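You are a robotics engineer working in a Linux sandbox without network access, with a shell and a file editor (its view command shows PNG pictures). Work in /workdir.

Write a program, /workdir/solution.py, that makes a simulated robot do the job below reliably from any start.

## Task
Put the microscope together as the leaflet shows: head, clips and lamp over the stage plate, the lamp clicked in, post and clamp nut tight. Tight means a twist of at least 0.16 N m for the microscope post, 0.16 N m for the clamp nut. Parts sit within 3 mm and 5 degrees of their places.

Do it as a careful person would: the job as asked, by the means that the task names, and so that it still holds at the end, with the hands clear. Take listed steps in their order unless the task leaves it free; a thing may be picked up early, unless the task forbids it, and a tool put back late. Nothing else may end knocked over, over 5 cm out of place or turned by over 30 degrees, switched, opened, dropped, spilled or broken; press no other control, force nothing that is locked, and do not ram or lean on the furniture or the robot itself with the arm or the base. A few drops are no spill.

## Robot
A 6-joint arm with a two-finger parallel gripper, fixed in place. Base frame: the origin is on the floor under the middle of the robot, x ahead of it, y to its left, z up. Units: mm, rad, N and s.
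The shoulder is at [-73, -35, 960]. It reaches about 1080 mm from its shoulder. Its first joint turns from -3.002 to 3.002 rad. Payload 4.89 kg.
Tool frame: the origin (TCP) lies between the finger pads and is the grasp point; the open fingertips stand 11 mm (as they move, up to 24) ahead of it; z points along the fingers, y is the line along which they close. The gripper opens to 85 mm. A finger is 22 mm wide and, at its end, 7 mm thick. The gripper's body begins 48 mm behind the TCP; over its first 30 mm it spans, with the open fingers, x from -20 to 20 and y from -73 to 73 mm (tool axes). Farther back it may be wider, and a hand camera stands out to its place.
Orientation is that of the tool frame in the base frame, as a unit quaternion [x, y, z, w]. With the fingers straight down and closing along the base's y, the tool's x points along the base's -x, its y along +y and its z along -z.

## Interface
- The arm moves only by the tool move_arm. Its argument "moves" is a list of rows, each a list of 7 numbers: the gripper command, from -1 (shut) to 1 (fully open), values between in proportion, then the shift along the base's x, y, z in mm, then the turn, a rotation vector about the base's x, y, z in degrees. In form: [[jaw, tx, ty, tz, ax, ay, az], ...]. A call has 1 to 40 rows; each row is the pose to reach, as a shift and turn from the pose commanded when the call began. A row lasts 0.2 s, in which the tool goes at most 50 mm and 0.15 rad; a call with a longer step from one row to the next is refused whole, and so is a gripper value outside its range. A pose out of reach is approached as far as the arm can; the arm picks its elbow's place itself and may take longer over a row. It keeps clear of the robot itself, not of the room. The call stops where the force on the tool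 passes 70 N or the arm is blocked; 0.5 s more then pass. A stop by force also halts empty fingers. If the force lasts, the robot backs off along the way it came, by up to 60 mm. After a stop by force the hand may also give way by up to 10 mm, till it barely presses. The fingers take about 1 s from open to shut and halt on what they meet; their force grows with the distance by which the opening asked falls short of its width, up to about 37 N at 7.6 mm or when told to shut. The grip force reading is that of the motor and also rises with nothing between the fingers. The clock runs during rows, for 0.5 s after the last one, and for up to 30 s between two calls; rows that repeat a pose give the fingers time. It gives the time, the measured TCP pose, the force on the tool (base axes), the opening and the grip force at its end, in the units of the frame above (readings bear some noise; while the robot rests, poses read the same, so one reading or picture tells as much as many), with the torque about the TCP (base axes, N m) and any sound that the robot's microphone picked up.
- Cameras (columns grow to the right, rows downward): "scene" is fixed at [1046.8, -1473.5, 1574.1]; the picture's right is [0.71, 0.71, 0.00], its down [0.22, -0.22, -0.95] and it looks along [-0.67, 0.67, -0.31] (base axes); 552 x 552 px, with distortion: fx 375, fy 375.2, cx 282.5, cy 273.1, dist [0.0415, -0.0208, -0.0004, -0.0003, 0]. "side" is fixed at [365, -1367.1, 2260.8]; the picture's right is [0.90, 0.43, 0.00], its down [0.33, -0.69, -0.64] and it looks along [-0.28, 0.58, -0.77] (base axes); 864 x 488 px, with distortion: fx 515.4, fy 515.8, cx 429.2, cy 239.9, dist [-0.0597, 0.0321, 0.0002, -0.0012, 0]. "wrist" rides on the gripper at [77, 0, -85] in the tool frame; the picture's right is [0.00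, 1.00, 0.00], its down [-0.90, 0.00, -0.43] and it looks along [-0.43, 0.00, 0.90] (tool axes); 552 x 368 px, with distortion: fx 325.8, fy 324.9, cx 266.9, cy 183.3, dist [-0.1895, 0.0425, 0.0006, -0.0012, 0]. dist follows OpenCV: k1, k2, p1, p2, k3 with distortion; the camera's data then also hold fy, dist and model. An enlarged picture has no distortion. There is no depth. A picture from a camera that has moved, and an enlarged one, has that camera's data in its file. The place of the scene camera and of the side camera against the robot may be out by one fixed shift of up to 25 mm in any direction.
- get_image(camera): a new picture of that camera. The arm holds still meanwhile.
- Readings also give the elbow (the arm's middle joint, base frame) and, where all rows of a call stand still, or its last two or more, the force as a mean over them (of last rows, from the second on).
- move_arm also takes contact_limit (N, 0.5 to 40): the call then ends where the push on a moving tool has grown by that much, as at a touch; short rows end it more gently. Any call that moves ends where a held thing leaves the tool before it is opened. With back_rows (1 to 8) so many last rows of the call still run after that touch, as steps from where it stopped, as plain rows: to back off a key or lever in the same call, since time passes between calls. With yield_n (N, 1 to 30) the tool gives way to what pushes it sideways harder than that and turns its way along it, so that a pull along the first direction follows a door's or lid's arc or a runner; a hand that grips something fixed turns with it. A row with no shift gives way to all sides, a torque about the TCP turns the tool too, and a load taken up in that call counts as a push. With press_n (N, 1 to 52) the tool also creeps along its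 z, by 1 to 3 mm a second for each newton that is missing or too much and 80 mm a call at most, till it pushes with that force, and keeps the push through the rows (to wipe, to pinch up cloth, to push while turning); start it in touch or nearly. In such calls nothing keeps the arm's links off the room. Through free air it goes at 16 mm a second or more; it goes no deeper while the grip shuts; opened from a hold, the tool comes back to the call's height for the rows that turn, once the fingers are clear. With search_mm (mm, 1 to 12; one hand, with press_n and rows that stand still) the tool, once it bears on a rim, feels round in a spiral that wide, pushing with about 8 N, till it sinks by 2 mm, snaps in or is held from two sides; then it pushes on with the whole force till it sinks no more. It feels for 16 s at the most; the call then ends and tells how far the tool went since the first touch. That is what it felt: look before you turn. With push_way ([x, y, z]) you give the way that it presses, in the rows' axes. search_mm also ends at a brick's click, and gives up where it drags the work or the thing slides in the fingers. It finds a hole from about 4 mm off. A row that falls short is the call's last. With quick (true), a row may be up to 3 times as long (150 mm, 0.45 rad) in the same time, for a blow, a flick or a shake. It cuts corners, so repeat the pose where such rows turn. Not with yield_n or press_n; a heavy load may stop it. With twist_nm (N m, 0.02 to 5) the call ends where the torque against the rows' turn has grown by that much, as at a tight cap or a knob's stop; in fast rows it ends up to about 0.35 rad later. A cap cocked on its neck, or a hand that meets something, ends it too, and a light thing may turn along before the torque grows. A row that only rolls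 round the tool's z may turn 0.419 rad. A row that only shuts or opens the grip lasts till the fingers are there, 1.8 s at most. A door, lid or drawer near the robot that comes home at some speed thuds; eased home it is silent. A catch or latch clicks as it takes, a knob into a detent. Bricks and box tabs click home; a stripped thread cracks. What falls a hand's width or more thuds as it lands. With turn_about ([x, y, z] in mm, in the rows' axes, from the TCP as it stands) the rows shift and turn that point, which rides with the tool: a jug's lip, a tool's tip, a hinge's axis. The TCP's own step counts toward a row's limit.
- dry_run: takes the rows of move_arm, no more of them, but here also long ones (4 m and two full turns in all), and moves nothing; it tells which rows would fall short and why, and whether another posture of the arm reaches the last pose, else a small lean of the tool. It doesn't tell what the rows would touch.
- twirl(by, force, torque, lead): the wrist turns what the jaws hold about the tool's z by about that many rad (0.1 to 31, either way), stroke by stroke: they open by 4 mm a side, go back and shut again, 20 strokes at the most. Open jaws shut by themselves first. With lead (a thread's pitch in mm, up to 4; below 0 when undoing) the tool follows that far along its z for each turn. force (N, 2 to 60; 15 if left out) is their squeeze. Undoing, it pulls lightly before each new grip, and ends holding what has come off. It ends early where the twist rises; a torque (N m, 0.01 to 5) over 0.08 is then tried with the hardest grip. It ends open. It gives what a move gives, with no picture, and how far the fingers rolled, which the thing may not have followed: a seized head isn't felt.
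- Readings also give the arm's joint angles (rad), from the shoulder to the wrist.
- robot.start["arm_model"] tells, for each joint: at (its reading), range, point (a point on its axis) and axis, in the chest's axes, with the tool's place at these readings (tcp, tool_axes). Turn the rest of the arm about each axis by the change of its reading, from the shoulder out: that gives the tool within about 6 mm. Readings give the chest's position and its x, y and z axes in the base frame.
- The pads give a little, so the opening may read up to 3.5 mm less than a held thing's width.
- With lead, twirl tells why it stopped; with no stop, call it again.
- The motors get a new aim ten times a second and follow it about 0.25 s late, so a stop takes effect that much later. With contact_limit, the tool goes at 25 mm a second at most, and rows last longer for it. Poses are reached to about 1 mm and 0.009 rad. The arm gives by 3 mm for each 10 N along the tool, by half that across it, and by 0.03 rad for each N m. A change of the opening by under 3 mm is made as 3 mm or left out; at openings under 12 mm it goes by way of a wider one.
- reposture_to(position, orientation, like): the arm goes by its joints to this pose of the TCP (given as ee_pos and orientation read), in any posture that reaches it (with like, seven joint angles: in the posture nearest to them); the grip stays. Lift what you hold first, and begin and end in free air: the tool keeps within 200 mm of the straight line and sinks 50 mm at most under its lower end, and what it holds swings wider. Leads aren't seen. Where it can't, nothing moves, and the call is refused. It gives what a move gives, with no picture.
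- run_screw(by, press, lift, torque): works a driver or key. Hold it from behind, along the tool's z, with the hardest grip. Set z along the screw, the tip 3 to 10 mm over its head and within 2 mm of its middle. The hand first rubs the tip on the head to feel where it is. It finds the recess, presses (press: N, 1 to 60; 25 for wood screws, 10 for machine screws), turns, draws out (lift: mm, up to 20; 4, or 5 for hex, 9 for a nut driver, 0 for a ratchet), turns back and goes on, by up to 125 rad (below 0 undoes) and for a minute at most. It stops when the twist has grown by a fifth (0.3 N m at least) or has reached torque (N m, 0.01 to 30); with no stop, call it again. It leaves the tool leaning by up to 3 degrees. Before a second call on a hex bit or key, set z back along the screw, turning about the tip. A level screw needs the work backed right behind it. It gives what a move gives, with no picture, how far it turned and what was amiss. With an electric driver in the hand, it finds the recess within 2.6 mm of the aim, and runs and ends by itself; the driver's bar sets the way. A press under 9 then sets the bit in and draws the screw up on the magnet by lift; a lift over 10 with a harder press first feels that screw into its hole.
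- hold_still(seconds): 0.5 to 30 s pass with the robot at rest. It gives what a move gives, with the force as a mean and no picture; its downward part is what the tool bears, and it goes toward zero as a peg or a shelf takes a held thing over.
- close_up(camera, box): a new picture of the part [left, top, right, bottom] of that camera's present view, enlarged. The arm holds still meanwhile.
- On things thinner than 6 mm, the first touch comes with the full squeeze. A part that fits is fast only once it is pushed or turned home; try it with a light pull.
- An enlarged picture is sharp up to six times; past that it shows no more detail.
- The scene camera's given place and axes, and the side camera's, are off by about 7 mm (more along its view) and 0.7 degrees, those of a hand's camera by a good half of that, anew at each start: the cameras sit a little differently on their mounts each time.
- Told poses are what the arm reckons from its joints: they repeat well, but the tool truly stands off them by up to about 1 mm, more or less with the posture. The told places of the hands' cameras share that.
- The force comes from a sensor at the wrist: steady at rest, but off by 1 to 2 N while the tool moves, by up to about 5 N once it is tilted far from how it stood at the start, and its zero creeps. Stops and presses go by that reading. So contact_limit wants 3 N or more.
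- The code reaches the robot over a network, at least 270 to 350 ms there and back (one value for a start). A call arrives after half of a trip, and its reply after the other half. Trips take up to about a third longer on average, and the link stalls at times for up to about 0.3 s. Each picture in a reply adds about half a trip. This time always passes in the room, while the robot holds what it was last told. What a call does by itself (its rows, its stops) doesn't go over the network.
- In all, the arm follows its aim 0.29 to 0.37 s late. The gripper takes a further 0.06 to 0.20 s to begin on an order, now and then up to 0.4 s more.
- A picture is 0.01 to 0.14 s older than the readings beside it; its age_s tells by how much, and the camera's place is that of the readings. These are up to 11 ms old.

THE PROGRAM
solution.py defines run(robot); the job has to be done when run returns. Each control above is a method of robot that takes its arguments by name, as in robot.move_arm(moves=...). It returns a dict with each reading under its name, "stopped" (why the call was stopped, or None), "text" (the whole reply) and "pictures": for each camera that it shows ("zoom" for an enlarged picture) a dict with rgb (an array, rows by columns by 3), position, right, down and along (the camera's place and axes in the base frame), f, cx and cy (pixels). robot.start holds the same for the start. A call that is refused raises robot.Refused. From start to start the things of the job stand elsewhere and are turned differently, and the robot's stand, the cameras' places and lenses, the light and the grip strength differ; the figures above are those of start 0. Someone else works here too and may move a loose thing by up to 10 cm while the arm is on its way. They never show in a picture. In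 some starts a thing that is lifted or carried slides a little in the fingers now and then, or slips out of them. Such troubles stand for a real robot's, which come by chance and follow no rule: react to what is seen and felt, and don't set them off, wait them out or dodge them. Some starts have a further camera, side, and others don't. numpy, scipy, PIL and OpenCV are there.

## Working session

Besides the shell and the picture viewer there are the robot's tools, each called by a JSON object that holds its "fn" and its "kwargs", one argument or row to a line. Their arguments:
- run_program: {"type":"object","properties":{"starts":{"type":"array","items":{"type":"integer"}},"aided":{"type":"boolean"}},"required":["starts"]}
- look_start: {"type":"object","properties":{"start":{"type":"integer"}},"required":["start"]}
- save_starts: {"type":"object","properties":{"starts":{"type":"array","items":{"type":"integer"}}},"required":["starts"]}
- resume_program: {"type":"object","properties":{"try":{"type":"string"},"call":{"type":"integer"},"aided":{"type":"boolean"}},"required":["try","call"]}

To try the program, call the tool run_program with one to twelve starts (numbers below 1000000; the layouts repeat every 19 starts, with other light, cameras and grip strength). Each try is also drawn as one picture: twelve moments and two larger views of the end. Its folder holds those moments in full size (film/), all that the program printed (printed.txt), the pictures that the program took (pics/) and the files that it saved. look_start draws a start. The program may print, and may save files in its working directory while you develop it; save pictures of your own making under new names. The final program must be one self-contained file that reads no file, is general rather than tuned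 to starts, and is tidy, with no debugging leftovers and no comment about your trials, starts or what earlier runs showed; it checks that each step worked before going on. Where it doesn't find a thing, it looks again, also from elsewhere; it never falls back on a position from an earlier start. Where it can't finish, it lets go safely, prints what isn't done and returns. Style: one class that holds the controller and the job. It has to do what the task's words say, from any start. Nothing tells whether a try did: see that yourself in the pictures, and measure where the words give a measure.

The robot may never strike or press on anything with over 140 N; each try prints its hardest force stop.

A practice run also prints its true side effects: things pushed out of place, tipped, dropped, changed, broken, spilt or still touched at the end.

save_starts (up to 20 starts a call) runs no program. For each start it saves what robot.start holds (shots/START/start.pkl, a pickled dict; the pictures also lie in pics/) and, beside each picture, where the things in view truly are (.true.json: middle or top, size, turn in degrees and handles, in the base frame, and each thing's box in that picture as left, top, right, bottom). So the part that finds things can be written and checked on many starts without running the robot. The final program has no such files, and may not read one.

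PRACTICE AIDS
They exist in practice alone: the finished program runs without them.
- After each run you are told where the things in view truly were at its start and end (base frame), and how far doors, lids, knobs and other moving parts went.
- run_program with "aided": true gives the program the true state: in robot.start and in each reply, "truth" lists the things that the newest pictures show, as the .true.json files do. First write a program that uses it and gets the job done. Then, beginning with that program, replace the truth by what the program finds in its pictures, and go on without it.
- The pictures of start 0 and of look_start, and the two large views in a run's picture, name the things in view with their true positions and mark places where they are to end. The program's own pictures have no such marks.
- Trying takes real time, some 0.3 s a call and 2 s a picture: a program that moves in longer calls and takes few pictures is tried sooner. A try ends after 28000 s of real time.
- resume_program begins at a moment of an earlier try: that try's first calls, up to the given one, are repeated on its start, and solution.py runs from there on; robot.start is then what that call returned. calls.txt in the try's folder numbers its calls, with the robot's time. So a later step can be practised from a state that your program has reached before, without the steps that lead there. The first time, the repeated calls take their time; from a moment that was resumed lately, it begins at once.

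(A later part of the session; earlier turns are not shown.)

```bash
cd /workdir/dev; cat parts.py ctl_1.py
```

```text
def rod(a, b, profile, colour, **marks):
    """A lathe shape along the line from a to b; profile is a function of the length."""
    a, b = np.array(a, float), np.array(b, float)
    return lathe(profile(np.linalg.norm(b - a)), colour, pose(a, swing(Z, b - a)), **marks)


def disc(x, y, radius, z=0.05):
    return lathe([(radius, z), (0, z)], OTHER, pose([x, y, 0]), rims=[0])


def cup(x, y, outer, inner, height):
    return lathe([(outer, 0), (outer, height), (inner, height), (inner, 0)], OTHER, pose([x, y, 0]),
                 rims=[1, 2], limbs=[0])


def rounded_box(low, high, r, colour):
    low, high = np.array(low, float), np.array(high, float)
    corners = [np.array(c) for c in itertools.product(*zip(low + r, high - r))]
    return [box(low + r * (1 - axis), high - r * (1 - axis), colour) for axis in (X, Y, Z)] + [
        rod(a, b, lambda n: [(r, 0), (r, n)], colour, limbs=[0])
        for a, b in itertools.combinations(corners, 2) if np.sum(a != b) == 1]


def tray(*holders):
    corners = [(137.3, 102.3, 5.5), (-137.3, 102.3, 5.5), (-137.3, -102.3, 5.5), (137.3, -102.3, 5.5)]
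    rim = [rod(a, b, lambda n: [(2.5, 0), (2.5, n)], OTHER) for a, b in zip(corners, corners[1:] + corners)]
    return list(holders) + rim


def resting(kind, R, lift=0.0):
    """The pose of a part that lies turned by R, centred over the origin, lift above the floor."""
    cloud = CLOUDS[kind] @ R.T
    low, high = cloud.min(axis=0), cloud.max(axis=0)
    return pose([*-(low + high)[:2] / 2, lift - low[2]], R)


LAMP_HOLDER = (-65, 60, 13)
FLIP_ANGLE = 84
PITCH = 1.25
TIGHT, FIRM = 0.21, 0.33  # twists in N m; the post gets the higher one so that the nut cannot turn it
TRAY_OUTLINE = [box([-141, -106, 2], [141, 106, 2], OTHER, edges='t')]
TUBES = [pose([x, -13.6, 99.4], rot(X, 25)) for x in (-28, 28)]
NECK = [(0, 0, 27), (0, 0, 42.7), (0, -2.8, 52.9), (0, -9.8, 57.7), (0, -18.9, 53.1)]
SHAPES = {
    'stand-tray': tray(cup(62, -30, 6.5, 2.1, 13), cup(109, -30, 6.5, 2.1, 13), cup(5, 54.5, 17.5, 13.6, 10),
                       box([65, 27, 0], [105, 67, 7], OTHER)),
    'optics-tray': tray(cup(-65, 60, 10.4, 3.1, 13), cup(55, 35, 27.6, 23.6, 12)),
    'foot': [box([-60, -85, -22], [60, 85, 0], LIGHT, edges='t'),
             disc(0, -25, 29.4), disc(21, 14, 2.1), disc(-21, 14, 2.1), disc(44, 22, 5.4, 0.2),
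             lathe([(16, 0), (16, 4), (3.9, 4)], LIGHT, pose([0, 58, 0]), rims=[1]),
             lathe([(3.9, 4), (3.9, 15.5), (0, 15.5)], CHROME, pose([0, 58, 0]), limbs=[0])],
    'plate': [lathe([(0, 0), (28.3, 0), (29, 0.7), (29, 6.5), (28.5, 7), (0, 7)], DARK, rims=[2, 3])],
    'clip': [lathe([(0, -10), (1.9, -10), (1.9, 0), (6, 0), (6, 11.5), (5, 12.6)], CHROME, rims=[3, 5], limbs=[1, 3]),
             lathe([(5, 12.6), (0, 12.6)], LIGHT),
             box([-4, -44, 2.8], [4, -5, 3.6], LIGHT, edges='t')],
    'lamp': [lathe([(0, 0), (9, 0), (9, 24.8), (5.1, 29.6), (0, 29.6)], DARK, rims=[1, 2], limbs=[1, 2]),
             lathe([(0, -10), (2.9, -10), (2.9, 0)], CHROME, limbs=[1]),
             rod((0, -17.5, 53), (0, -25.5, 42.1), lambda n: [(0, 0), (4, 0), (6.4, 3.7), (6.4, n), (0, n)], DARK,
                 rims=[3], limbs=[1, 2])]
    + [rod(a, b, lambda n: [(0, 0), (2.7, 0), (2.7, n), (0, n)], CHROME, limbs=[1]) for a, b in zip(NECK, NECK[1:])],
    'post': [lathe([(0, 0), (13, 0), (13, 70), (10, 70), (10, 118.5), (8, 120.7), (3.9, 120.7), (3.9, 133), (0, 133)],
                   CHROME, rims=[2, 3, 4, 5, 7], limbs=[1, 3, 6])],
    'ring': [lathe([(10.3, 0.8), (18, 0.8), (18, 11.3), (10.3, 11.3), (10.3, 0.8)], DARK, rims=[0, 1, 2, 3], limbs=[1])],
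    'arm': [lathe([(10.2, 0), (18, 0), (18, 40), (10.2, 40), (10.2, 0)], LIGHT, rims=[1, 2, 3], limbs=[1]),
            lathe([(23.3, 9), (29.5, 9), (29.5, 26), (24.5, 26), (23.3, 25), (23.3, 9)], LIGHT, pose([0, -83, 0]),
                  rims=[0, 1, 2, 3], limbs=[1]),
            box([-14, -48.8, 2], [14, -12, 39.7], LIGHT, edges='t'), box([-11, -57, 10], [11, -48.8, 25], LIGHT)]
    + [lathe([(0, 14.3), (12.5, 14.3), (12.5, 26.6), (7, 28.6), (0, 28.6)], DARK, pose([0, -34, 21.5], rot(Y, a)),
             rims=[1, 2, 3], limbs=[1]) for a in (-90, 90)],
    'nut': [lathe([(0, 0.7), (15.1, 0.7), (15.1, 12), (14.6, 12), (14.6, 15.8), (8, 17.5), (0, 18)], DARK,
                  rims=[1, 4], limbs=[1])],
    'head': [lathe([(0, 0), (21.7, 0), (22.7, 1), (22.7, 38)], DARK, rims=[2], limbs=[2])]
    + rounded_box([-44, -25, 38], [44, 25, 72.3], 4, LIGHT)
    + [lathe([(14.5, -38), (14.5, 0), (12, 0), (11.6, -0.5), (11.6, -22), (0, -22)], DARK, at, rims=[1, 2], limbs=[0])
       for at in TUBES],
    'eyepiece': [lathe([(0, 0.5), (11.2, 0.5), (11.2, 20)], CHROME, rims=[1], limbs=[1]),
                 lathe([(11.2, 20), (14.3, 20), (14.3, 25.6), (14.3, 27.8), (14.3, 41.5), (12.9, 44), (8.5, 44)], DARK,
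                       rims=[1, 2, 3, 5, 6], limbs=[1, 3]),
                 lathe([(8.5, 44), (0, 44)], OTHER)],
}
CLOUDS = {kind: surface(shapes) for kind, shapes in SHAPES.items()}
MIDDLES = {kind: (cloud.min(axis=0) + cloud.max(axis=0)) / 2 for kind, cloud in CLOUDS.items()}
RADII = {kind: np.linalg.norm(cloud - MIDDLES[kind], axis=1).max() for kind, cloud in CLOUDS.items()}
UPRIGHT = np.eye(3)
RESTS = {kind: [resting(kind, *way) for way in ways] for kind, ways in {
    'head': [(rot(X, tilt),) for tilt in (0, -90, 88, -123.5, 155)] + [(rot(Y, tilt),) for tilt in (90, -90, 62.5, -62.5)],
    'arm': [(UPRIGHT,), (rot(Y, 90),), (rot(Y, -90),), (rot(X, 180),)],
    'plate': [(UPRIGHT, 7), (UPRIGHT,)],
    'post': [(UPRIGHT,), (rot(X, 90),)],
    'eyepiece': [(UPRIGHT,), (rot(X, 180),), (rot(X, 90),)],
    'ring': [(UPRIGHT,)],
    'nut': [(UPRIGHT,), (rot(X, 180),), (rot(X, 90),)],
    'lamp': [(UPRIGHT, 3), (rot(Y, 90) @ rot(Z, 6),), (rot(Y, -90) @ rot(Z, -6),)],
    'clip': [(UPRIGHT, 3), (rot(X, 16),), (rot(X, 168),), (rot(Y, 90),), (rot(Y, -90),)],
}.items()}
# Where a part may be gripped: the y of an upright line through it, from and to which height on that line,
# how wide the part is there, and the directions of the closing line (degrees about z, from the part's y).
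GRIPS = {
    'plate': [(0, 0.5, 7, 58, [0])],
    'clip': [(0, 0, 12, 12, [90, 270]), (0, 4, 12, 12, [0, 180])],
    'lamp': [(0, 0, 24.8, 18, [90, 270, 6, -6, 174, 186]), (0, 30.5, 43, 5.4, [6, -6, 174, 186])],
    'post': [(0, 85, 118, 20, [0]), (0, 35, 70, 26, [0])],
    'ring': [(0, 0.5, 11.5, 36, [0])],
    'arm': [(-15.4, 27, 40, 66.8, [0, 180])],
    'nut': [(0, 1, 15, 30, [0])],
    'head': [(0, 42, 69, 50, [0, 180]), (0, 4, 27, 45.4, [90, 270])],
    'eyepiece': [(0, 22, 42, 28.6, [0])],
}
# The leaflet's steps: the part, what it goes onto, its place there, and how far it goes in.
STEPS = {
    'plate': ('foot', pose([0, -25, -3.5]), 4),
    'clip 1': ('foot', pose([-21, 14, 0]), 10),
    'clip 2': ('foot', pose([21, 14, 0]), 10),
    'lamp': ('foot', pose([44, 22, 0], rot(Z, -43.1)), 10),
    'post': ('foot', pose([0, 58, 4]), 12),
    'ring': ('foot', pose([0, 58, 74]), 64),
    'arm': ('foot', pose([0, 58, 86]), 52),
    'nut': ('foot', pose([0, 58, 126.5]), 12),
    'head': ('arm', pose([0, -83, -12]), 38),
    'eyepiece 1': ('head', TUBES[0] @ pose([0, 0, -20]), 20),
    'eyepiece 2': ('head', TUBES[1] @ pose([0, 0, -20]), 20),
}
ROUND = ('plate', 'post', 'ring', 'nut', 'eyepiece')
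TRAYS = ('stand-tray', 'optics-tray')
SCREWED = ('post', 'nut')
FASTENED = ('lamp', 'post', 'nut')
SHORT = {'plate': 0.8, 'lamp': 1.0, 'post': 5.4, 'nut': 7.4}  # how far above its place a part is first borne
PLATE_DROP = 3.0  # the plate's recess leaves too little to grip, so it is let go above its place
PARTS = ('head', 'arm', 'plate', 'post', 'eyepiece 1', 'eyepiece 2', 'ring', 'nut', 'lamp', 'clip 1', 'clip 2')


def kind_of(name):
    return name.split()[0]


def floor_rests(kind):
    """The rests of a part that need no holder."""
    return [rest for rest in RESTS[kind] if apply(rest, CLOUDS[kind])[:, 2].min() < 1]


def any_rests(kind):
    """Poses of a part with any side up, as when it leans on something."""
    if kind in ROUND:
        return [resting(kind, rot(X, tilt)) for tilt in range(0, 91 if kind in ('plate', 'ring') else 181, 10)]
    return [resting(kind, rot(X, tilt) @ rot(Z, way)) for tilt in range(0, 181, 18)
            for way in np.linspace(0, 360, 1 + int(19 * np.sin(np.radians(tilt))), endpoint=False)]


def apart(kind, a, b):
    """How far two poses of a part differ, in mm and in degrees; a round part may be turned about its axis."""
    middle = MIDDLES[kind]
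    cosine = a[:3, 2] @ b[:3, 2] if kind in ROUND else (np.trace(a[:3, :3].T @ b[:3, :3]) - 1) / 2
    return np.linalg.norm(apply(a, middle) - apply(b, middle)), np.degrees(np.arccos(np.clip(cosine, -1, 1)))


def spins(kind, T):
    """The poses that a part at T can't be told from; for a round part, the first has its y level."""
    if kind not in ROUND:
        return [T]
    start = np.degrees(np.arctan2(T[2, 1], T[2, 0]))
    return [T @ pose(R=rot(Z, start + turn)) for turn in range(0, 360, 20)]


def grip_cost(grip, depth):
    """How poor a grip is when the fingertips go this far past the part's axis: by the length that the pads hold."""
    held = 0.5 * np.count_nonzero(grip['strip'] < depth - 0.7)
    return 14 / held + 6 / grip['width'] if held >= 2 else np.inf


class Trouble(Exception):
    """A step that did not go as it should."""


CAMERA_MOUNT = pose([77, 0, -85], Rotation.from_matrix([[0, -0.9028, -0.43], [1, 0, 0], [0, -0.43, 0.9028]]).as_matrix())
DOWN = np.diag([-1.0, 1.0, -1.0])
BENCH_GUESS = 740.0
WRIST_RADIUS = 62.0
LEAFLET_DISTANCE = 160.0  # from the middle of the foot to the leaflet that stands behind it


def tip(width):
    """How far the fingertips stand ahead of the TCP at this opening."""
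    return 24.3 - 57.15 * (1 - np.sqrt(1 - ((width / 2 - 5.87) / 57.15) ** 2))


def hand_boxes(width):
    """The fingers, links, body and camera as boxes (low and high corners) in the tool frame."""
    h, t = width / 2, tip(width)
    side = np.array([[[-11, h, t - 7], [11, h + 8, t]], [[-11, h, t - 38], [11, h + 13, t - 7]],
                     [[-19, h, t - 60], [19, h + 32, t - 38]], [[-20, 0, -90], [20, max(h + 32, 68), -50]]])
    other = np.stack([side[:, 0], side[:, 1]], axis=1)
    other[:, :, 1] = -side[:, ::-1, 1]
    return np.vstack([side, other, [[[-52, -42, -150], [40, 42, -70]], [[40, -17, -125], [104, 17, -78]],
                                    [[-45, -45, -300], [45, 45, -150]]]])


class MicroscopeJob:
    """Controls the arm and assembles the microscope."""

    def __init__(self, robot):
        self.robot = robot
        model = robot.start['arm_model']
        points = np.array(model['point']) + robot.start['chest position']
        side = unit(model['axis'][1])
        flat = points - np.outer(points @ side, side)
        self.shoulder = points[0]
        self.side_offset = (points[6] - points[0]) @ side
        self.upper_arm = np.linalg.norm(flat[3] - flat[1])
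        self.forearm = np.linalg.norm(flat[4] - flat[3])
        tcp, axes = np.array(model['tcp']) + robot.start['chest position'], np.array(model['tool_axes'])
        self.hand_length = (tcp - points[5]) @ axes[2]
        self.wrist_length = (points[4] - points[6]) @ unit(model['axis'][5])
        self.roll_limit = model['range'][6][1]
        self.lens = robot.start['pictures']['wrist']
        self.camera_error = pose()
        self.jaw, self.held_width = 1.0, 0.0
        self.things, self.done, self.held, self.grasp = {}, [], None, pose()
        self.views, self.last_seen, self.fastened = {}, {}, set()
        self.corrections = dict.fromkeys(STEPS, 0)
        self.seen_grasp, self.free_force = (pose(), 0.0), np.zeros(3)
        self.floor, self.white = BENCH_GUESS, np.ones(3)
        self.take(robot.start)

    # ---------------------------------------------------------------- arm

    def take(self, reply):
        self.reply = reply
        self.tool = pose(reply['ee_pos'], Rotation.from_quat(reply['orientation']).as_matrix())
        self.force = np.array(reply['contact_force'], float)
        self.width = float(reply['gripper_width'])

    def command(self, control, **arguments):
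        """Calls one of the robot's controls, and notices a click or a lost part."""
        try:
            self.take(control(**arguments))
        except self.robot.Refused as refusal:
            raise Trouble(f'the robot refused a move ({refusal})') from None
        if self.held == 'lamp' and 'snap' in self.reply['text']:
            self.fastened.add('lamp')
        if self.held and self.width < min(self.held_width - 3, 0.6 * self.held_width):
            name, self.held = self.held, None
            self.last_seen[name] = apply(self.tool @ self.grasp, MIDDLES[kind_of(name)])
            del self.things[name]
            self.set_jaws(60)
            raise Trouble('it slipped out of the fingers')

    def posture(self, T):
        """Elbow-up posture for the tool pose T: the angles that orient the tool, the wrist's
        joints and the reach to spare in mm (negative where T can't be taken)."""
        z = T[:3, 2]
        wrist = T[:3, 3] - self.hand_length * z
        r = wrist - self.shoulder
        pan = np.arctan2(r[1], r[0]) - np.arcsin(min(1.0, self.side_offset / np.hypot(r[0], r[1])))
        out, side = np.array([np.cos(pan), np.sin(pan), 0]), np.array([-np.sin(pan), np.cos(pan), 0])
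        axis = unit(np.cross(side, z))
        inner = wrist + self.wrist_length * axis
        span = np.hypot((inner - self.shoulder) @ out, inner[2] - self.shoulder[2])
        roll = np.arctan2(-axis @ T[:3, 1], axis @ T[:3, 0])
        angles = np.array([pan, np.arctan2(axis[2], -axis @ out), np.arccos(side @ z), roll])
        spare = min(self.upper_arm + self.forearm - 8 - span, span - 240, 300 * (self.roll_limit - 0.12 - abs(roll)))
        return angles, np.array([wrist, inner, inner - self.side_offset * side]), spare

    @staticmethod
    def orientation(angles):
        pan, pitch, yaw, roll = angles
        out, side = np.array([np.cos(pan), np.sin(pan), 0]), np.array([-np.sin(pan), np.cos(pan), 0])
        axis = -out * np.cos(pitch) + Z * np.sin(pitch)
        z = side * np.cos(yaw) + np.cross(axis, side) * np.sin(yaw)
        x = axis * np.cos(roll) + np.cross(z, axis) * np.sin(roll)
        return np.c_[x, np.cross(z, x), z]

    def between(self, a, b, step=40.0, turn=0.13):
        """Poses from a (left out) to b on a straight line, turning the way the wrist's range allows."""
        qa, qb = self.posture(a)[0], self.posture(b)[0]
        n = int(max(1, np.ceil(np.linalg.norm(b[:3, 3] - a[:3, 3]) / step),
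                    np.ceil(np.linalg.norm(turn_between(a, b)) / turn), np.ceil(abs(qb[3] - qa[3]) / turn)))
        while True:
            way = [pose(a[:3, 3] + (b[:3, 3] - a[:3, 3]) * k / n, self.orientation(qa + (qb - qa) * k / n))
                   for k in range(1, n + 1)]
            if max(np.linalg.norm(turn_between(p, q)) for p, q in zip([a] + way, way)) <= 1.1 * turn:
                return way
            n += 1 + n // 8

    def follow(self, way, settle=2, **options):
        """Runs through these tool poses; False if a call was stopped."""
        way = list(way) + [way[-1]] * settle
        origin = self.tool
        for first in range(0, len(way), 40):
            part = way[first:first + 40]
            rows = [[self.jaw, *(T[:3, 3] - origin[:3, 3]), *np.degrees(turn_between(origin, T))] for T in part]
            self.command(self.robot.move_arm, moves=[[float(v) for v in row] for row in rows], **options)
            origin = part[-1]
            if self.reply['stopped'] or np.linalg.norm(self.tool[:3, 3] - origin[:3, 3]) > 15:
                return False
        return True

    def move(self, T, step=40.0, turn=0.13, **options):
        return self.follow(self.between(self.tool, T, step, turn), **options)

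    def set_jaws(self, width):
        self.jaw = float(np.clip(width / 42.5 - 1, -1, 1))
        self.command(self.robot.move_arm, moves=[[self.jaw, 0, 0, 0, 0, 0, 0]] * 2)

    def press(self, axis, force, **options):
        """Pushes the held part against axis with this force."""
        rows = [[self.jaw, 0, 0, 0, 0, 0, 0]] * 8
        self.command(self.robot.move_arm, moves=rows, press_n=force, push_way=(-axis).tolist(), **options)

    def note(self, *a):
        pass

    # ---------------------------------------------------------------- pictures

    def picture(self, centre, radius):
        """An enlarged, undistorted wrist picture of the ball round centre."""
        lens = self.lens
        height, width = lens['rgb'].shape[:2]
        c = apply(inv(self.tool @ CAMERA_MOUNT @ self.camera_error), centre)
        xy = c[:2] / c[2]
        r2 = xy @ xy
        u, v = xy * (1 + lens['dist'][0] * r2 + lens['dist'][1] * r2 * r2) * lens['f'] + [lens['cx'], lens['cy']]
        half = float(np.clip(lens['f'] * radius / c[2], height / 12, height / 2))
        wide = min(half * width / height, width / 2)
        u, v = np.clip(u, wide, width - wide), np.clip(v, half, height - half)
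        shot = self.robot.close_up(camera='wrist', box=[int(u - wide), int(v - half), int(u + wide), int(v + half)])
        return self.make_view(shot['pictures']['zoom'])

    def make_view(self, shot):
        told = self.tool @ CAMERA_MOUNT
        image = cv2.GaussianBlur(np.asarray(shot['rgb'], np.float32), (0, 0), 0.9)
        return dict(image=image, told=told, T=told @ self.camera_error, f=shot['f'],
                    c=np.array([shot['cx'], shot['cy']]),
                    hand=[box(low, high, DARK, self.tool) for low, high in hand_boxes(self.width)[:8]])

    def viewpoint(self, centre, distance, heading, slant):
        """Tool pose whose camera sees centre above the fingers, looking slant degrees off the vertical."""
        R = rot(Z, heading) @ rot(Y, 15 - slant) @ DOWN
        eye = centre - distance * (R @ rot(Y, -15) @ Z)
        return pose(eye - R @ CAMERA_MOUNT[:3, 3], R)
```

```bash
cd /workdir/dev; cat ctl_2.py ctl_3.py
```

```text
    # ---------------------------------------------------------------- finding the work

    def foot_in(self, view):
        """The foot's pose if this view shows it: a pale oblong of its size that bears its holes."""
        image = view['image']
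        bright = image.sum(axis=2)
        pale = (image[..., 0] > 0.96 * image[..., 1]) & (bright > 0.55 * np.percentile(bright, 98))
        low, cell = view['T'][:2, 3] - 700, 2.0
        plan = from_above(view, pale.astype(np.uint8), BENCH_GUESS + 22, low, low + 1400, cell)
        plan = cv2.morphologyEx(plan, cv2.MORPH_OPEN, np.ones((5, 5), np.uint8))
        best = (None, 0.55)
        for contour in cv2.findContours(plan, cv2.RETR_EXTERNAL, cv2.CHAIN_APPROX_SIMPLE)[0]:
            centre, size, angle = cv2.minAreaRect(contour)
            short, long = sorted(np.array(size) * cell)
            if not (100 < short < 155 and 140 < long < 210):
                continue
            middle = np.r_[low + np.array(centre) * cell, BENCH_GUESS + 22]
            for flip, scale in itertools.product((0, 180), (1.0, 172 / long)):
                eye = view['T'][:3, 3]
                T = pose(eye + (middle - eye) * scale, rot(Z, angle + flip + 90 * (size[0] > size[1])))
                T, support = fit(SHAPES['foot'], T, [view], reaches=(12, 8, 5, 3, 2, 1), slack=(20, 20, 20, 1, 1, 10))[:2]
                support *= fit(SHAPES['foot'][1:], T, [view], reaches=(1,), slack=[0.1] * 6)[1]
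                if support > best[1]:
                    best = (T, support)
        return best[0]

    def search_foot(self):
        """Sweeps the surroundings with the wrist camera, starting where the arm stands."""
        r = self.tool[:3, 3] - self.shoulder
        first = np.degrees(np.arctan2(r[1], r[0]))
        for radius, turn in itertools.product((500, 620), (0, -30, -60, 30, 60, -90, 90)):
            R = rot(Z, first + turn)
            T = pose(self.shoulder + R @ [radius, 0, 160], R @ rot(Y, -12) @ DOWN)
            if abs(first + turn) < 140 and self.move(T):
                foot = self.foot_in(self.picture(apply(T, [0, 0, 300]), 1000))
                if foot is not None:
                    return foot
        return None

    def calibrate(self):
        """Finds how the wrist camera sits on its mount, the foot's exact pose, and the light's colour."""
        views = self.look(self.cloud('foot'), 7, 260, ['foot'])
        foot, support, self.camera_error, _ = fit(
            SHAPES['foot'], self.things['foot'], views, reaches=(12, 8, 5, 3, 2, 1.2, 0.8, 0.5, 0.3, 0.3),
            slack=(20, 20, 20, 0.01, 0.01, 5), camera=self.camera_error)
        self.things['foot'], self.floor = foot, foot[2, 3] - 22
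        spots = apply(foot, [[[45, -40, 0], [-45, -40, 0], [-40, 40, 0], [0, 25, 0], [35, 50, 0]]])
        self.white = np.median([sample(v['image'], project(v, spots)) for v in views], axis=(0, 1, 2)) / [1, 0.97, 0.88]
        return support > 0.8

    def blueness(self, view):
        image = view['image'] / self.white
        return np.clip((image[..., 2] / (image[..., 1] + 0.002) - 1) / 0.3, 0, 1).astype(np.float32)

    def blue_patches(self, view):
        """The level poses of the tray-sized blue patches in a view."""
        low, cell = view['T'][:2, 3] - 900, 2.0
        plan = from_above(view, (self.blueness(view) > 0.5).astype(np.uint8), self.floor + 6, low, low + 1800, cell)
        plan = cv2.morphologyEx(plan, cv2.MORPH_OPEN, np.ones((2, 2)))
        found = []
        for contour in cv2.findContours(plan, cv2.RETR_EXTERNAL, cv2.CHAIN_APPROX_SIMPLE)[0]:
            centre, size, angle = cv2.minAreaRect(contour)
            if 120 < min(size) * cell < 260 and max(size) * cell < 340:
                middle = [*(low + np.array(centre) * cell), self.floor + 4]
                found.append(pose(middle, rot(Z, angle + 90 * (size[0] < size[1]))))
        return found

    def fit_tray(self, patch, views):
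        """Which tray a blue patch is, told by its holders, and its pose, taken from its outline."""
        guesses = [T for view in views for T in self.blue_patches(view) if np.linalg.norm((T - patch)[:3, 3]) < 100]
        blue = [dict(view, image=np.dstack([60 * self.blueness(view)] * 3)) for view in views]
        T = max((fit(TRAY_OUTLINE, T, blue, reaches=(10, 6, 4, 3), slack=(15, 15, 0.01, 0.01, 0.01, 5))
                 for T in guesses + [patch]), key=lambda found: found[1])[0]
        ways = [(kind, T @ pose(R=rot(Z, flip))) for kind in TRAYS for flip in (0, 180)]
        return max(ways, key=lambda way: fit(SHAPES[way[0]], way[1], views, reaches=(2, 1),
                                             slack=(1, 1, 0.1, 0.1, 0.1, 0.1))[1])

    def survey(self):
        """Looks over the trays beside the foot and finds the parts."""
        areas = []
        for x in (0, -250, 250):
            overview = self.look(apply(self.things['foot'], [[x - 400, 0, 0], [x + 400, 0, 0]]), 1, 560)[0]
            for patch in self.blue_patches(overview):
                if all(np.linalg.norm((patch - area[1])[:3, 3]) > 150 for area in areas):
                    views = self.look(apply(patch, [[-120, -85, 0], [120, 85, 40]]), 3, 420)
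                    kind, T = self.fit_tray(patch, views)
                    self.things[kind] = T
                    areas.append((views, T, (300, 230)))
            if len(areas) >= len(TRAYS):
                break
        for name in PARTS:
            T, score = self.recognise(name, areas, RESTS[kind_of(name)])
            self.note('survey', name, score, T)
            if score > 0.3:
                self.things[name] = T

    def cloud(self, name):
        return apply(self.things[name], CLOUDS[kind_of(name)])

    def middle(self, name):
        return apply(self.things[name], MIDDLES[kind_of(name)])

    def shapes_near(self, centre, radius, without=()):
        return [s for name, T in self.things.items() if name not in without and name not in TRAYS
                and np.linalg.norm(self.cloud(name) - centre, axis=1).min() < radius
                for s in placed(SHAPES[kind_of(name)], T)]

    def covered(self, view, names):
        """The pixels of a view that these things take up."""
        height, width = view['image'].shape[:2]
        mask = np.zeros((height, width), bool)
        for name in names:
            u, v = np.round(project(view, self.cloud(name))).astype(int).T
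            inside = (u >= 0) & (u < width) & (v >= 0) & (v < height)
            mask[v[inside], u[inside]] = True
        return ndimage.binary_dilation(mask, iterations=int(2 * view['f'] / (view['T'][2, 3] - self.floor)) + 1)

    def classify(self, view, name):
        """Marks how dark, light or just colourless each pixel is; those of other known parts are left open."""
        image = view['image'] / self.white
        level = image.mean(axis=2)
        bare_foot = self.covered(view, ['foot']) & (level > 0.55) & (image[..., 2] < 0.95 * image[..., 0])
        plain = np.clip((0.125 - (image[..., 1] - image[..., 0]) / (level + 0.05)) / 0.06, 0, 1) * ~bare_foot
        alike = 0.65 * bare_foot * (name in ('arm', 'head'))
        px = view['f'] / (view['T'][2, 3] - self.floor)
        maps = {OTHER: np.maximum(alike, ndimage.grey_closing(plain, int(20 * px))), CHROME: plain,
                DARK: plain * np.clip((0.66 - level) / 0.15, 0, 1),
                LIGHT: alike + plain * np.clip((level - 0.32) / 0.12, 0, 1)}
        known = self.covered(view, [other for other in self.things if other in STEPS and other != name])
        known[[0, -1]] = known[:, [0, -1]] = True
        view['classes'] = {colour: np.where(known, np.nan, ndimage.maximum_filter(value, 3)).astype(np.float32)
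                           for colour, value in maps.items()}

    def refine(self, name, T, views, reaches=(3, 2, 1.2, 0.7, 0.4, 0.3)):
        """Fits a part's pose to the views; returns it and how much of its outline was seen."""
        kind = kind_of(name)
        others = self.shapes_near(apply(T, MIDDLES[kind]), 110, [name])
        on_floor = abs(T[2, 2]) > 0.9998 and T[2, 3] < self.floor + 14
        tilt = 10 if kind in ('clip', 'lamp') else 0.2 if on_floor else 5
        return fit(SHAPES[kind], T, views, others, reaches, (5, 5, 4, tilt, tilt, 10), pivot=MIDDLES[kind])[:2]

    def areas_at(self, views, centre, size):
        """The levels on which a part near centre may lie: the bench or a tray, and the foot."""
        foot = self.things['foot']
        levels = [self.floor + 3]
        if np.all(np.abs(apply(inv(foot), centre)[:2]) < np.array([60, 85]) + size / 2):
            levels.append(self.floor + 22)
        return [(views, pose([*centre[:2], z], foot[:3, :3]), (size, size)) for z in levels]

    def recognise(self, name, areas, rests):
        """Searches areas (views, pose, size) for a part in these rests; returns its likeliest pose and a score."""
        kind = kind_of(name)
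        guesses = []
        for views, area, size in areas:
            for view in views:
                self.classify(view, name)
            guesses += [(*guess, views) for guess in sweep(views, SHAPES[kind], rests, area, size)
                        if apply(inv(self.things['foot']), guess[1][:3, 3])[1] < LEAFLET_DISTANCE - 10]
        best, tried, rough = (None, 0.0), [], rests is not RESTS[kind]
        for colours, T, views in sorted(guesses, key=lambda guess: -guess[0]):
            if len(tried) == (40 if rough else 12) or colours < best[1]:
                break
            if not any(np.all(np.less(apart(kind, T, U), (6, 12 if rough else 25))) for U in tried):
                tried.append(T)
                if rough:
                    T = self.refine(name, T, views, (7, 5, 4))[0]
                T, edges = self.refine(name, T, views)
                if colours * edges > best[1]:
                    best = (T, colours * edges)
        return best

    # ---------------------------------------------------------------- keeping track of the parts

    def goal(self, name):
        base, place, _ = STEPS[name]
        return self.things[base] @ place

    def engaged(self, name):
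        """Whether a part is on or in its seat, though perhaps not yet home."""
        base, _, depth = STEPS[name]
        if base not in self.things:
            return False
        T = inv(self.goal(name)) @ self.things[name]
        return np.hypot(*T[:2, 3]) < 5 and -4 < T[2, 3] < depth + 4 and T[2, 2] > 0.96

    def loose(self):
        return [name for name in self.things if name in STEPS and name not in self.done and not self.engaged(name)]

    def seated(self, name):
        """Whether a part is down in its seat, whichever way it points."""
        T = inv(self.goal(name)) @ self.things[name]
        leeway = 1 + 0.2 * self.corrections[name]
        tilt = np.degrees(np.arccos(min(1, T[2, 2])))
        return self.engaged(name) and abs(T[2, 3]) < 2.3 * leeway and tilt < (1.7 if name == 'plate' else 3) * leeway

    def sits(self, name):
        """Whether a part is seated, fastened if it has to be, and points the right way."""
        if name in FASTENED or kind_of(name) in ROUND:
            return self.seated(name) and (name in self.fastened or name not in FASTENED)
        turn = np.degrees(turn_between(self.things[name], self.goal(name))[2])
        return self.seated(name) and abs(turn) < (1.1 if name == 'arm' else 2) * (1 + 0.3 * self.corrections[name])

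    def measure(self, name):
        """Fits a part's pose to new pictures from close by; False if it is not where it was taken to be."""
        kind, start, engaged = kind_of(name), self.things[name], self.engaged(name)
        views = self.views[name] = self.look(self.cloud(name), 2, 220, [name])
        best = self.refine(name, start, views)

        def consider(T):
            nonlocal best
            if T is not None:
                T, support = self.refine(name, T, views)
                best = (T, support) if support > best[1] + 0.02 else best

        if best[1] < 0.75 and engaged and kind not in ROUND:
            for turn in (4, -4, 8, -8, 14, -14, 22, -22):
                consider(start @ pose(R=rot(Z, turn)))
        if best[1] < (0.5 if engaged else 0.8):
            consider(self.recognise(name, self.areas_at(views, self.middle(name), 48), RESTS[kind])[0])
        if best[1] < 0.52:
            views += self.look(apply(pose(self.middle(name)), [[-50, -50, -10], [50, 50, 20]]), 3, 260, [name])
            best = self.refine(name, best[0], views)
            for rests in (RESTS[kind], any_rests(kind)):
                consider(self.recognise(name, self.areas_at(views[2:], self.middle(name), 64), rests)[0])
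        self.note('measure', name, best[1], best[0])
        if best[1] > 0.48:
            self.things[name] = best[0]
        return best[1] > 0.48

    def locate(self, name):
        """Finds a part's exact pose; if it is gone, searches from its last place outward."""
        if name in self.things:
            if self.measure(name):
                return
            self.last_seen[name] = self.middle(name)
            del self.things[name]
        foot = self.things['foot']
        near = self.last_seen.get(name, foot[:3, 3])
        tiles = apply(foot, list(itertools.product((0, -230, 230, -460, 460), (40, -110), [0])))
        for centre in [near] + sorted(tiles, key=lambda tile: np.linalg.norm(tile - near)):
            area = pose([*centre[:2], self.floor], foot[:3, :3])
            try:
                views = self.look(apply(area, [[-120, -110, 0], [120, 110, 40]]), 3, 420)
            except Trouble:
                continue
            T, score = self.recognise(name, self.areas_at(views, centre, 280), RESTS[kind_of(name)])
            self.note('search', name, score, T)
            if score > 0.13:
                self.things[name] = T
                if self.measure(name):
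                    return
                del self.things[name]
        raise Trouble('it cannot be found')

    def review(self, name):
        """Looks whether the loose parts round this one are still in their places, and finds those that aren't."""
        near = [other for other in self.loose()
                if other != name and np.linalg.norm(self.middle(other) - self.middle(name)) < 200]
        if near:
            views = self.look(np.vstack([self.cloud(other) for other in near]), 1, 380, near)
            for other in near:
                T, support = self.refine(other, self.things[other], views, (2, 1.2, 0.7))
                if support < 0.4 or apart(kind_of(other), T, self.things[other])[0] > 6:
                    self.note('review', other, support, T)
                    self.locate(other)

    def inspect(self):
        """Looks over the assembly from several sides; a part that seems out of place counts as not done."""
        views = self.look(np.vstack([self.cloud(name) for name in self.done]), 4, 280, self.done + ['foot'])
        for name in list(self.done):
            T, support = self.refine(name, self.things[name], views)
            self.note('inspect', name, support, T)
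            before, self.things[name] = self.things[name], T
            if support < 0.35 or not self.sits(name):
                self.done.remove(name)
            self.things[name] = before

    def shift(self, base, T):
        """Takes T as the pose of base, and lets the parts fitted to it go along."""
        change = T @ inv(self.things[base])
        self.things[base] = T
        for name in self.done:
            if STEPS[name][0] == base:
                self.shift(name, change @ self.things[name])

    def base_stands(self, base):
        """Looks past the held part whether what it goes onto is still in its place."""
        view = self.picture(self.middle(base), RADII[base] + 10)
        view['hand'] += placed(SHAPES[kind_of(self.held)], self.tool @ self.grasp)
        others = self.shapes_near(self.things[base][:3, 3], 150, [base, self.held])
        T, support = fit(SHAPES[base], self.things[base], [view], others, slack=(3, 3, 0.05, 0.02, 0.02, 2))[:2]
        self.note('base', base, support, T)
        if support > 0.6 and apart(base, T, self.things[base])[0] > 2.5:
            self.shift(base, T)
        return support > 0.35

    def check_foot(self):
        """Looks whether the foot still stands in its place, and finds it again if it does not."""
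        others = self.shapes_near(self.middle('foot'), 150, ['foot'])
        views = self.look(self.cloud('foot'), 2, 380, self.done + ['foot'])
        guesses = [self.things['foot']] + [T for T in map(self.foot_in, views) if T is not None]
        for guess in guesses:
            guess = pose([*guess[:2, 3], self.floor + 22], swing(guess[:3, 2], Z) @ guess[:3, :3])
            T, support = fit(SHAPES['foot'], guess, views, others, (8, 5, 3, 2, 1, 0.5), (9, 9, 0.05, 0.01, 0.01, 5))[:2]
            self.note('foot', 'foot', support, T)
            if support > 0.6:
                if apart('foot', T, self.things['foot'])[0] > 1.5:
                    self.shift('foot', T)
                return
```

```bash
cd /workdir/dev; cat ctl_4.py
```

```text
    # ---------------------------------------------------------------- keeping clear

    def obstacles(self, *without):
        return np.vstack([self.cloud(name) for name in self.things if name not in without and name != self.held])

    def elbow_room(self, T, boxes):
        """The least of the reach to spare, the wrist's gap to bench and parts, and the gap to the leaflet."""
        _, joints, spare = self.posture(T)
        corners = apply(T, corners_of(boxes))
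        x, y, z = apply(inv(self.things['foot']), np.vstack([corners, joints])).T
        radius = np.r_[np.zeros(len(corners)), [WRIST_RADIUS] * len(joints)]
        leaflet = np.max([0.9 * (LEAFLET_DISTANCE + 0.5 * z - y), z - 270, np.abs(x) - 330], axis=0) - radius
        gaps = [joints[:, 2].min() - self.floor - 25]
        if gaps[0] < 320:
            gaps += [np.linalg.norm(joints - apply(P, MIDDLES[kind_of(name)]), axis=1).min() - RADII[kind_of(name)]
                     for name, P in self.things.items() if name in STEPS and name != self.held]
        return min(spare + 10, leaflet.min(), min(gaps) - WRIST_RADIUS)

    def clearance(self, T, cloud):
        """The gap in mm between the hand at T, with what it holds, and everything else."""
        bodies = [(T, hand_boxes(self.width))]
        if self.held:
            load = CLOUDS[kind_of(self.held)]
            bodies.append((T @ self.grasp, np.array([[load.min(axis=0), load.max(axis=0)]])))
        least = min(30, self.elbow_room(*bodies[0]))
        for P, boxes in bodies:
            p = apply(inv(P), cloud)
            p = p[p[:, 2] < boxes[:, 1, 2].max() + 30]
            p = p[np.all((p > boxes[:, 0].min(axis=0) - 30) & (p < boxes[:, 1].max(axis=0) + 30), axis=1)]
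            gaps = np.linalg.norm(np.clip(p, boxes[:, :1], boxes[:, 1:]) - p, axis=2)
            least = min(gaps.min(initial=least), apply(P, corners_of(boxes))[:, 2].min() - self.floor - 4)
        return least

    def backed(self, T):
        """T drawn back along the fingers till the hand is in the clear."""
        cloud = self.obstacles()[::2]
        ways = [T @ pose(-back * Z) for back in range(30, 111, 10)]
        return max(ways, key=lambda U: min(12, self.clearance(U, cloud)))

    def raised(self, T, height):
        """T brought up to this height, and in toward the shoulder as far as the reach asks."""
        T = pose([*T[:2, 3], max(height, T[2, 3])], T[:3, :3])
        inward = unit((self.shoulder - T[:3, 3]) * [1, 1, 0])
        for _ in range(30):
            if self.posture(T)[2] > 3:
                break
            T = pose(5 * inward) @ T
        return T

    def travel(self, goal):
        """Goes to goal, up and over whatever stands in the way."""
        cloud = self.obstacles()[::3]
        best = (-np.inf, None)
        for rise in (None, 0, 25, 50, 80, 110, 150, 200):
            stops = [self.tool, goal]
            if rise is not None:
                stops[1:1] = [self.raised(T, max(self.tool[2, 3], goal[2, 3]) + rise) for T in stops]
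            middle = stops[len(stops) // 2 - 1:][:2]
            gap = min(self.clearance(T, cloud) for T in middle[:1] + self.between(*middle, 20))
            if gap > best[0]:
                best = (gap, stops)
            if gap >= 12:
                break
        gap, stops = best
        if gap < 3:
            raise Trouble('there is no free way for the hand')
        step = 30 if self.held else 45
        if not self.follow([T for a, b in zip(stops, stops[1:]) for T in self.between(a, b, step) + [b]], settle=1):
            raise Trouble('the arm was stopped on its way')

    def look(self, points, count=2, distance=230, without=()):
        """Views of these points from count well spread places that the hand can take."""
        centre = (points.min(axis=0) + points.max(axis=0)) / 2
        radius = np.linalg.norm(points - centre, axis=1).max() + 8
        bearing = np.degrees(np.arctan2(*(centre - self.shoulder)[1::-1]))
        cloud, blockers = self.obstacles()[::3], self.shapes_near(centre, 160, without)
        points = points[::1 + len(points) // 150]
        places = []
        for turn, slant, farther in itertools.product(range(-120, 121, 30), (8, 24, 38, 52), (0, 70)):
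            T = self.viewpoint(centre, distance + farther, bearing + turn, slant)
            if self.clearance(T, cloud) > 14:
                eye = apply(T, CAMERA_MOUNT[:3, 3])
                seen = np.mean(cast(blockers, eye, points)[0] > 0.99)
                places.append((T, unit(eye - centre), seen - abs(slant - 24) / 150 - abs(turn) / 900 - farther / 300))
        if not places:
            raise Trouble('there is no place to look from')
        chosen = []
        for _ in range(count):
            chosen.append(max(places, key=lambda place: place[2] + min(
                [0.8] + [np.arccos(min(1, place[1] @ other[1])) + 0.1 * np.linalg.norm(turn_between(place[0], other[0]))
                         for other in chosen])))
        way = sorted((place[0] for place in chosen), key=lambda T: self.posture(T)[0][3])
        roll = self.posture(self.tool)[0][3]
        if abs(self.posture(way[-1])[0][3] - roll) < abs(self.posture(way[0])[0][3] - roll):
            way.reverse()
        views = []
        for T in way:
            self.travel(T)
            views.append(self.picture(centre, radius))
        return views

    # ---------------------------------------------------------------- choosing a grip

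    @staticmethod
    def grips(kind, T):
        """Ways to grip a part: the tool's pose in its frame with the fingertips on its axis, and the strip gripped."""
        level = np.degrees(np.arctan2(T[2, 1], T[2, 0]))
        found = []
        for y, low, high, width, turns in GRIPS[kind]:
            if kind == 'lamp' and abs(T[2, 2]) < 0.7:
                turns = turns + [level, level + 180]
            for turn, lean, share in itertools.product(turns, np.arange(-180, 180, 7.5), (0.15, 0.45, 0.75, 1.05)):
                R = rot(Z, turn) @ rot(Y, lean) @ DOWN
                G = pose([0, y, low + share * (high - low)], R) @ pose([0, 0, -tip(width)])
                strip = apply(inv(G), y * Y + np.outer(np.arange(low, high, 0.5), Z))
                strip = strip[np.abs(strip[:, 0]) < 10, 2] - tip(width)
                depth = min(strip.max() + 8 * abs(np.sin(np.radians(lean))), strip.min() + 32)
                if abs(lean) > 5 or share < 0.2:
                    grip = dict(G=G, width=width, lean=lean, strip=strip, depth=depth)
                    found.append(dict(grip, least=grip_cost(grip, depth)))
        return found

    def room(self, T, width, play, cloud):
        """How far the hand at T can go on along its z, opened by play a side and as far from all beside it."""
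        boxes = hand_boxes(width)
        low, high = boxes[:, 0, :2] - play * 0.7, boxes[:, 1, :2] + play * 0.7
        low[:3, 1], high[4:7, 1] = width / 2 + 0.5, -width / 2 - 0.5
        high[:4, 1] += play
        low[4:8, 1] -= play
        low[8:], high[8:], boxes[8:, 1, 2] = boxes[8:, 0, :2] - 8, boxes[8:, 1, :2] + 8, boxes[8:, 1, 2] + 6
        x, y, z = apply(inv(T), cloud).T
        near = (np.abs(y) < high[:, 1].max()) & (z < np.where(np.abs(x) < 25, 65, -25))
        x, y, z = x[near], y[near], z[near]
        inside = (x > low[:, :1]) & (x < high[:, :1]) & (y > low[:, 1:]) & (y < high[:, 1:])
        ahead = np.where(inside, z - boxes[:, 1, 2:], 40).min(initial=40)
        lowest = apply(T, corners_of(hand_boxes(width + 2 * play)) + (tip(width) - tip(width + 2 * play)) * Z)[:, 2].min()
        return min(ahead, (lowest - self.floor - 4) / -T[2, 2]) - 1.3 / -T[2, 2]

    def station(self, name, T, grips, final=False):
        """A place where a part may be taken or put: its poses there, what is near, and how each grip would lean."""
        kind = kind_of(name)
        cloud = self.obstacles(name)
        away = np.linalg.norm(cloud[:, :2] - T[:2, 3], axis=1)
        cloud = cloud[(away < 160 + 2 * (cloud[:, 2] - self.floor)) & ((away < 65) | (np.arange(len(cloud)) % 3 == 0))]
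        poses = np.array(spins(kind, T))
        up = np.einsum('sj,gjk->gsk', poses[:, 2, :3], np.array([grip['G'][:3, :3] for grip in grips]))
        lean = (np.arccos(np.clip(-up[..., 2], -1, 1)) / 0.8) ** 2 + (up[..., 1] / 0.3) ** 2
        lean[(up[..., 2] > -0.4) | (np.abs(up[..., 1]) > 0.45)] = np.inf
        if final:
            lean += np.array([[np.inf if grip['width'] < 8 or kind in SCREWED and grip['lean']
                               else (grip['lean'] / (40 if kind == 'lamp' else 20)) ** 2] for grip in grips])
        return dict(kind=kind, poses=poses, cloud=np.vstack([cloud, cloud[::3] - 15 * Z]), lean=lean, known={})

    @staticmethod
    def blocks_sight(cloud, tool, target):
        """Whether a point of the cloud stands in the camera's line of sight to target."""
        way = unit(apply(tool, CAMERA_MOUNT[:3, 3]) - target)
        offsets = cloud[cloud[:, 2] > target[2] + 15] - target
        return np.any(np.sum(offsets ** 2, axis=1) - (offsets @ way) ** 2 < 50)

    def option(self, station, grips, i):
        """The best way to have the part in grip i at a station: cost, depth, play and the part's pose."""
        if i not in station['known']:
            grip, ways = grips[i], []
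            for P, lean in zip(station['poses'], station['lean'][i]):
                if lean < np.inf:
                    tool = P @ grip['G']
                    spare = min(self.elbow_room(pose(up * Z) @ tool, hand_boxes(60)) for up in (0, 30))
                    if spare > 12:
                        blind = self.blocks_sight(station['cloud'], tool, apply(P, MIDDLES[station['kind']]))
                        ways.append((lean + 6 / spare + 0.1 * self.posture(tool)[0][3] ** 2 + 1.5 * blind, P))
            best = (np.inf, (np.inf, 0, 0, None))
            for (cost, P), (play, risk) in itertools.product(sorted(ways, key=lambda way: way[0]), ((6, 0), (3.5, 1), (2, 3))):
                if cost + risk + grip['least'] < best[0] - 0.1:
                    near = np.vstack([station['cloud'], apply(P, CLOUDS[station['kind']][::2])])
                    depth = min(self.room(P @ grip['G'], grip['width'], play, near), grip['depth'])
                    if cost + risk + grip_cost(grip, depth) < best[0]:
                        best = (cost + risk + grip_cost(grip, depth), (cost + risk, depth, play, P))
            station['known'][i] = best[1]
        return station['known'][i]

    def link(self, a, b, grips, limit):
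        """The best move of a part from station a to b in one grip, if there is one that costs less than limit."""
        bounds = a['lean'].min(axis=1) + b['lean'].min(axis=1) + [grip['least'] for grip in grips]
        best = None
        for i in np.argsort(bounds):
            if bounds[i] >= limit - 0.3:
                break
            take = self.option(a, grips, i)
            if take[0] + b['lean'][i].min() + grip_cost(grips[i], take[1]) < limit:
                put = self.option(b, grips, i)
                depth = min(take[1], put[1])
                cost = take[0] + put[0] + grip_cost(grips[i], depth)
                if cost < limit:
                    limit = cost
                    best = dict(grips[i], cost=cost, depth=depth, G=grips[i]['G'] @ pose(depth * Z),
                                take=take[3], take_play=take[2], put=put[3], put_play=put[2])
        return best

    def lay_bys(self, name, rests, shun=None):
        """Poses in which a part may be set down, in these rests, at the freest spot of each tray."""
        kind, cloud = kind_of(name), self.obstacles(name)[::2]
        poses = []
        for tray_pose in (self.things[tray_name] for tray_name in TRAYS if tray_name in self.things):
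            spots = apply(tray_pose, list(itertools.product(range(-100, 101, 10), range(-60, 61, 10), [0])))
            gaps = np.linalg.norm(spots[:, None, :2] - cloud[:, :2], axis=2)
            free = (gaps - 0.4 * (cloud[:, 2] - self.floor)).min(axis=1)
            far = np.maximum(0, np.linalg.norm((spots - self.shoulder)[:, :2], axis=1) - 720)
            if shun is not None:
                free[np.linalg.norm((spots - shun)[:, :2], axis=1) < 125] = -np.inf
            best = spots[np.argmax(free - far / 5)]
            for rest in rests if free.max() > -np.inf else ():
                alike = kind in ROUND and abs(rest[2, 2]) > 0.99
                poses += [pose(best, rot(Z, yaw)) @ rest for yaw in range(0, 360, 360 if alike else 30)]
        plan = KDTree(cloud[:, :2])
        return [P for P in poses if plan.query(apply(P, CLOUDS[kind][::3])[:, :2])[0].min() > 6]

    def route(self, name, goal, limit):
        """The next move of a part toward goal: straight there, or to a place from where it is easier."""
        kind, T = kind_of(name), self.things[name]
        grips = self.grips(kind, T)
        start, end = self.station(name, T, grips), self.station(name, goal, grips, True)
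        best = self.link(start, end, grips, limit)
        total = best['cost'] if best else np.inf
        if total < 7:
            return dict(best, name=name, aim='goal')
        best = best and dict(best, name=name, aim='goal')
        if kind == 'clip' and T[2, 2] < -0.5:
            places = [(P, 'flip') for P in self.lay_bys(name, [pose(-28 * Y) @ resting(kind, rot(X, FLIP_ANGLE), 6)])]
        else:
            places = [(P, 'floor') for P in self.lay_bys(name, [r for r in floor_rests(kind) if r[2, 2] > T[2, 2] - 0.2])]
        if kind == 'lamp' and 'optics-tray' in self.things:
            places += [(self.things['optics-tray'] @ pose(LAMP_HOLDER, rot(Z, yaw)), 'holder') for yaw in range(0, 360, 30)]
        for P, aim in places:
            middle = self.station(name, P, grips)
            first = self.link(start, middle, grips, min(limit, total - 2))
            if first:
                cost = first['cost'] + 2 * (aim == 'holder')
                if aim != 'flip':
                    second = self.link(middle, end, grips, min(limit, total - cost))
                    cost += second['cost'] if second else 22 - 8 * P[2, 2] if P[2, 2] > T[2, 2] + 0.4 else np.inf
                if cost < total - 0.2:
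                    best, total = dict(first, name=name, aim=aim), cost
        return best

    def aside(self, name, shun):
        """A move that sets a part down, as it lies, well away from the point shun, if there is one."""
        kind, T = kind_of(name), self.things[name]
        grips = self.grips(kind, T)
        start, best = self.station(name, T, grips), None
        for P in self.lay_bys(name, [r for r in floor_rests(kind) if abs(r[2, 2] - T[2, 2]) < 0.2], shun):
            best = self.link(start, self.station(name, P, grips), grips, best['cost'] - 0.2 if best else 9) or best
        return best and dict(best, name=name, aim='floor')

    def plan(self, name, goal):
        """The next move to make for a part; where it is hemmed in, that of a loose neighbour."""
        move = self.route(name, goal, 7.5)
        if move:
            return move
        here = self.cloud(name)[::4]
        gaps = {other: np.linalg.norm(self.cloud(other)[::4, None] - here, axis=2).min()
                for other in self.loose() if other != name}
        neighbours = sorted((other for other in gaps if gaps[other] < 60), key=gaps.get)
        for others in [[other] for other in neighbours] + [neighbours] * (len(neighbours) > 1):
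            hidden = {other: self.things.pop(other) for other in others}
            helps = self.route(name, goal, 7.5)
            self.things.update(hidden)
            for other in others if helps else ():
                self.locate(other)
                move = self.aside(other, here.mean(axis=0))
                if move:
                    return move
        move = self.route(name, goal, 15)
        if not move:
            raise Trouble('there is no way to grip it')
        return move
```

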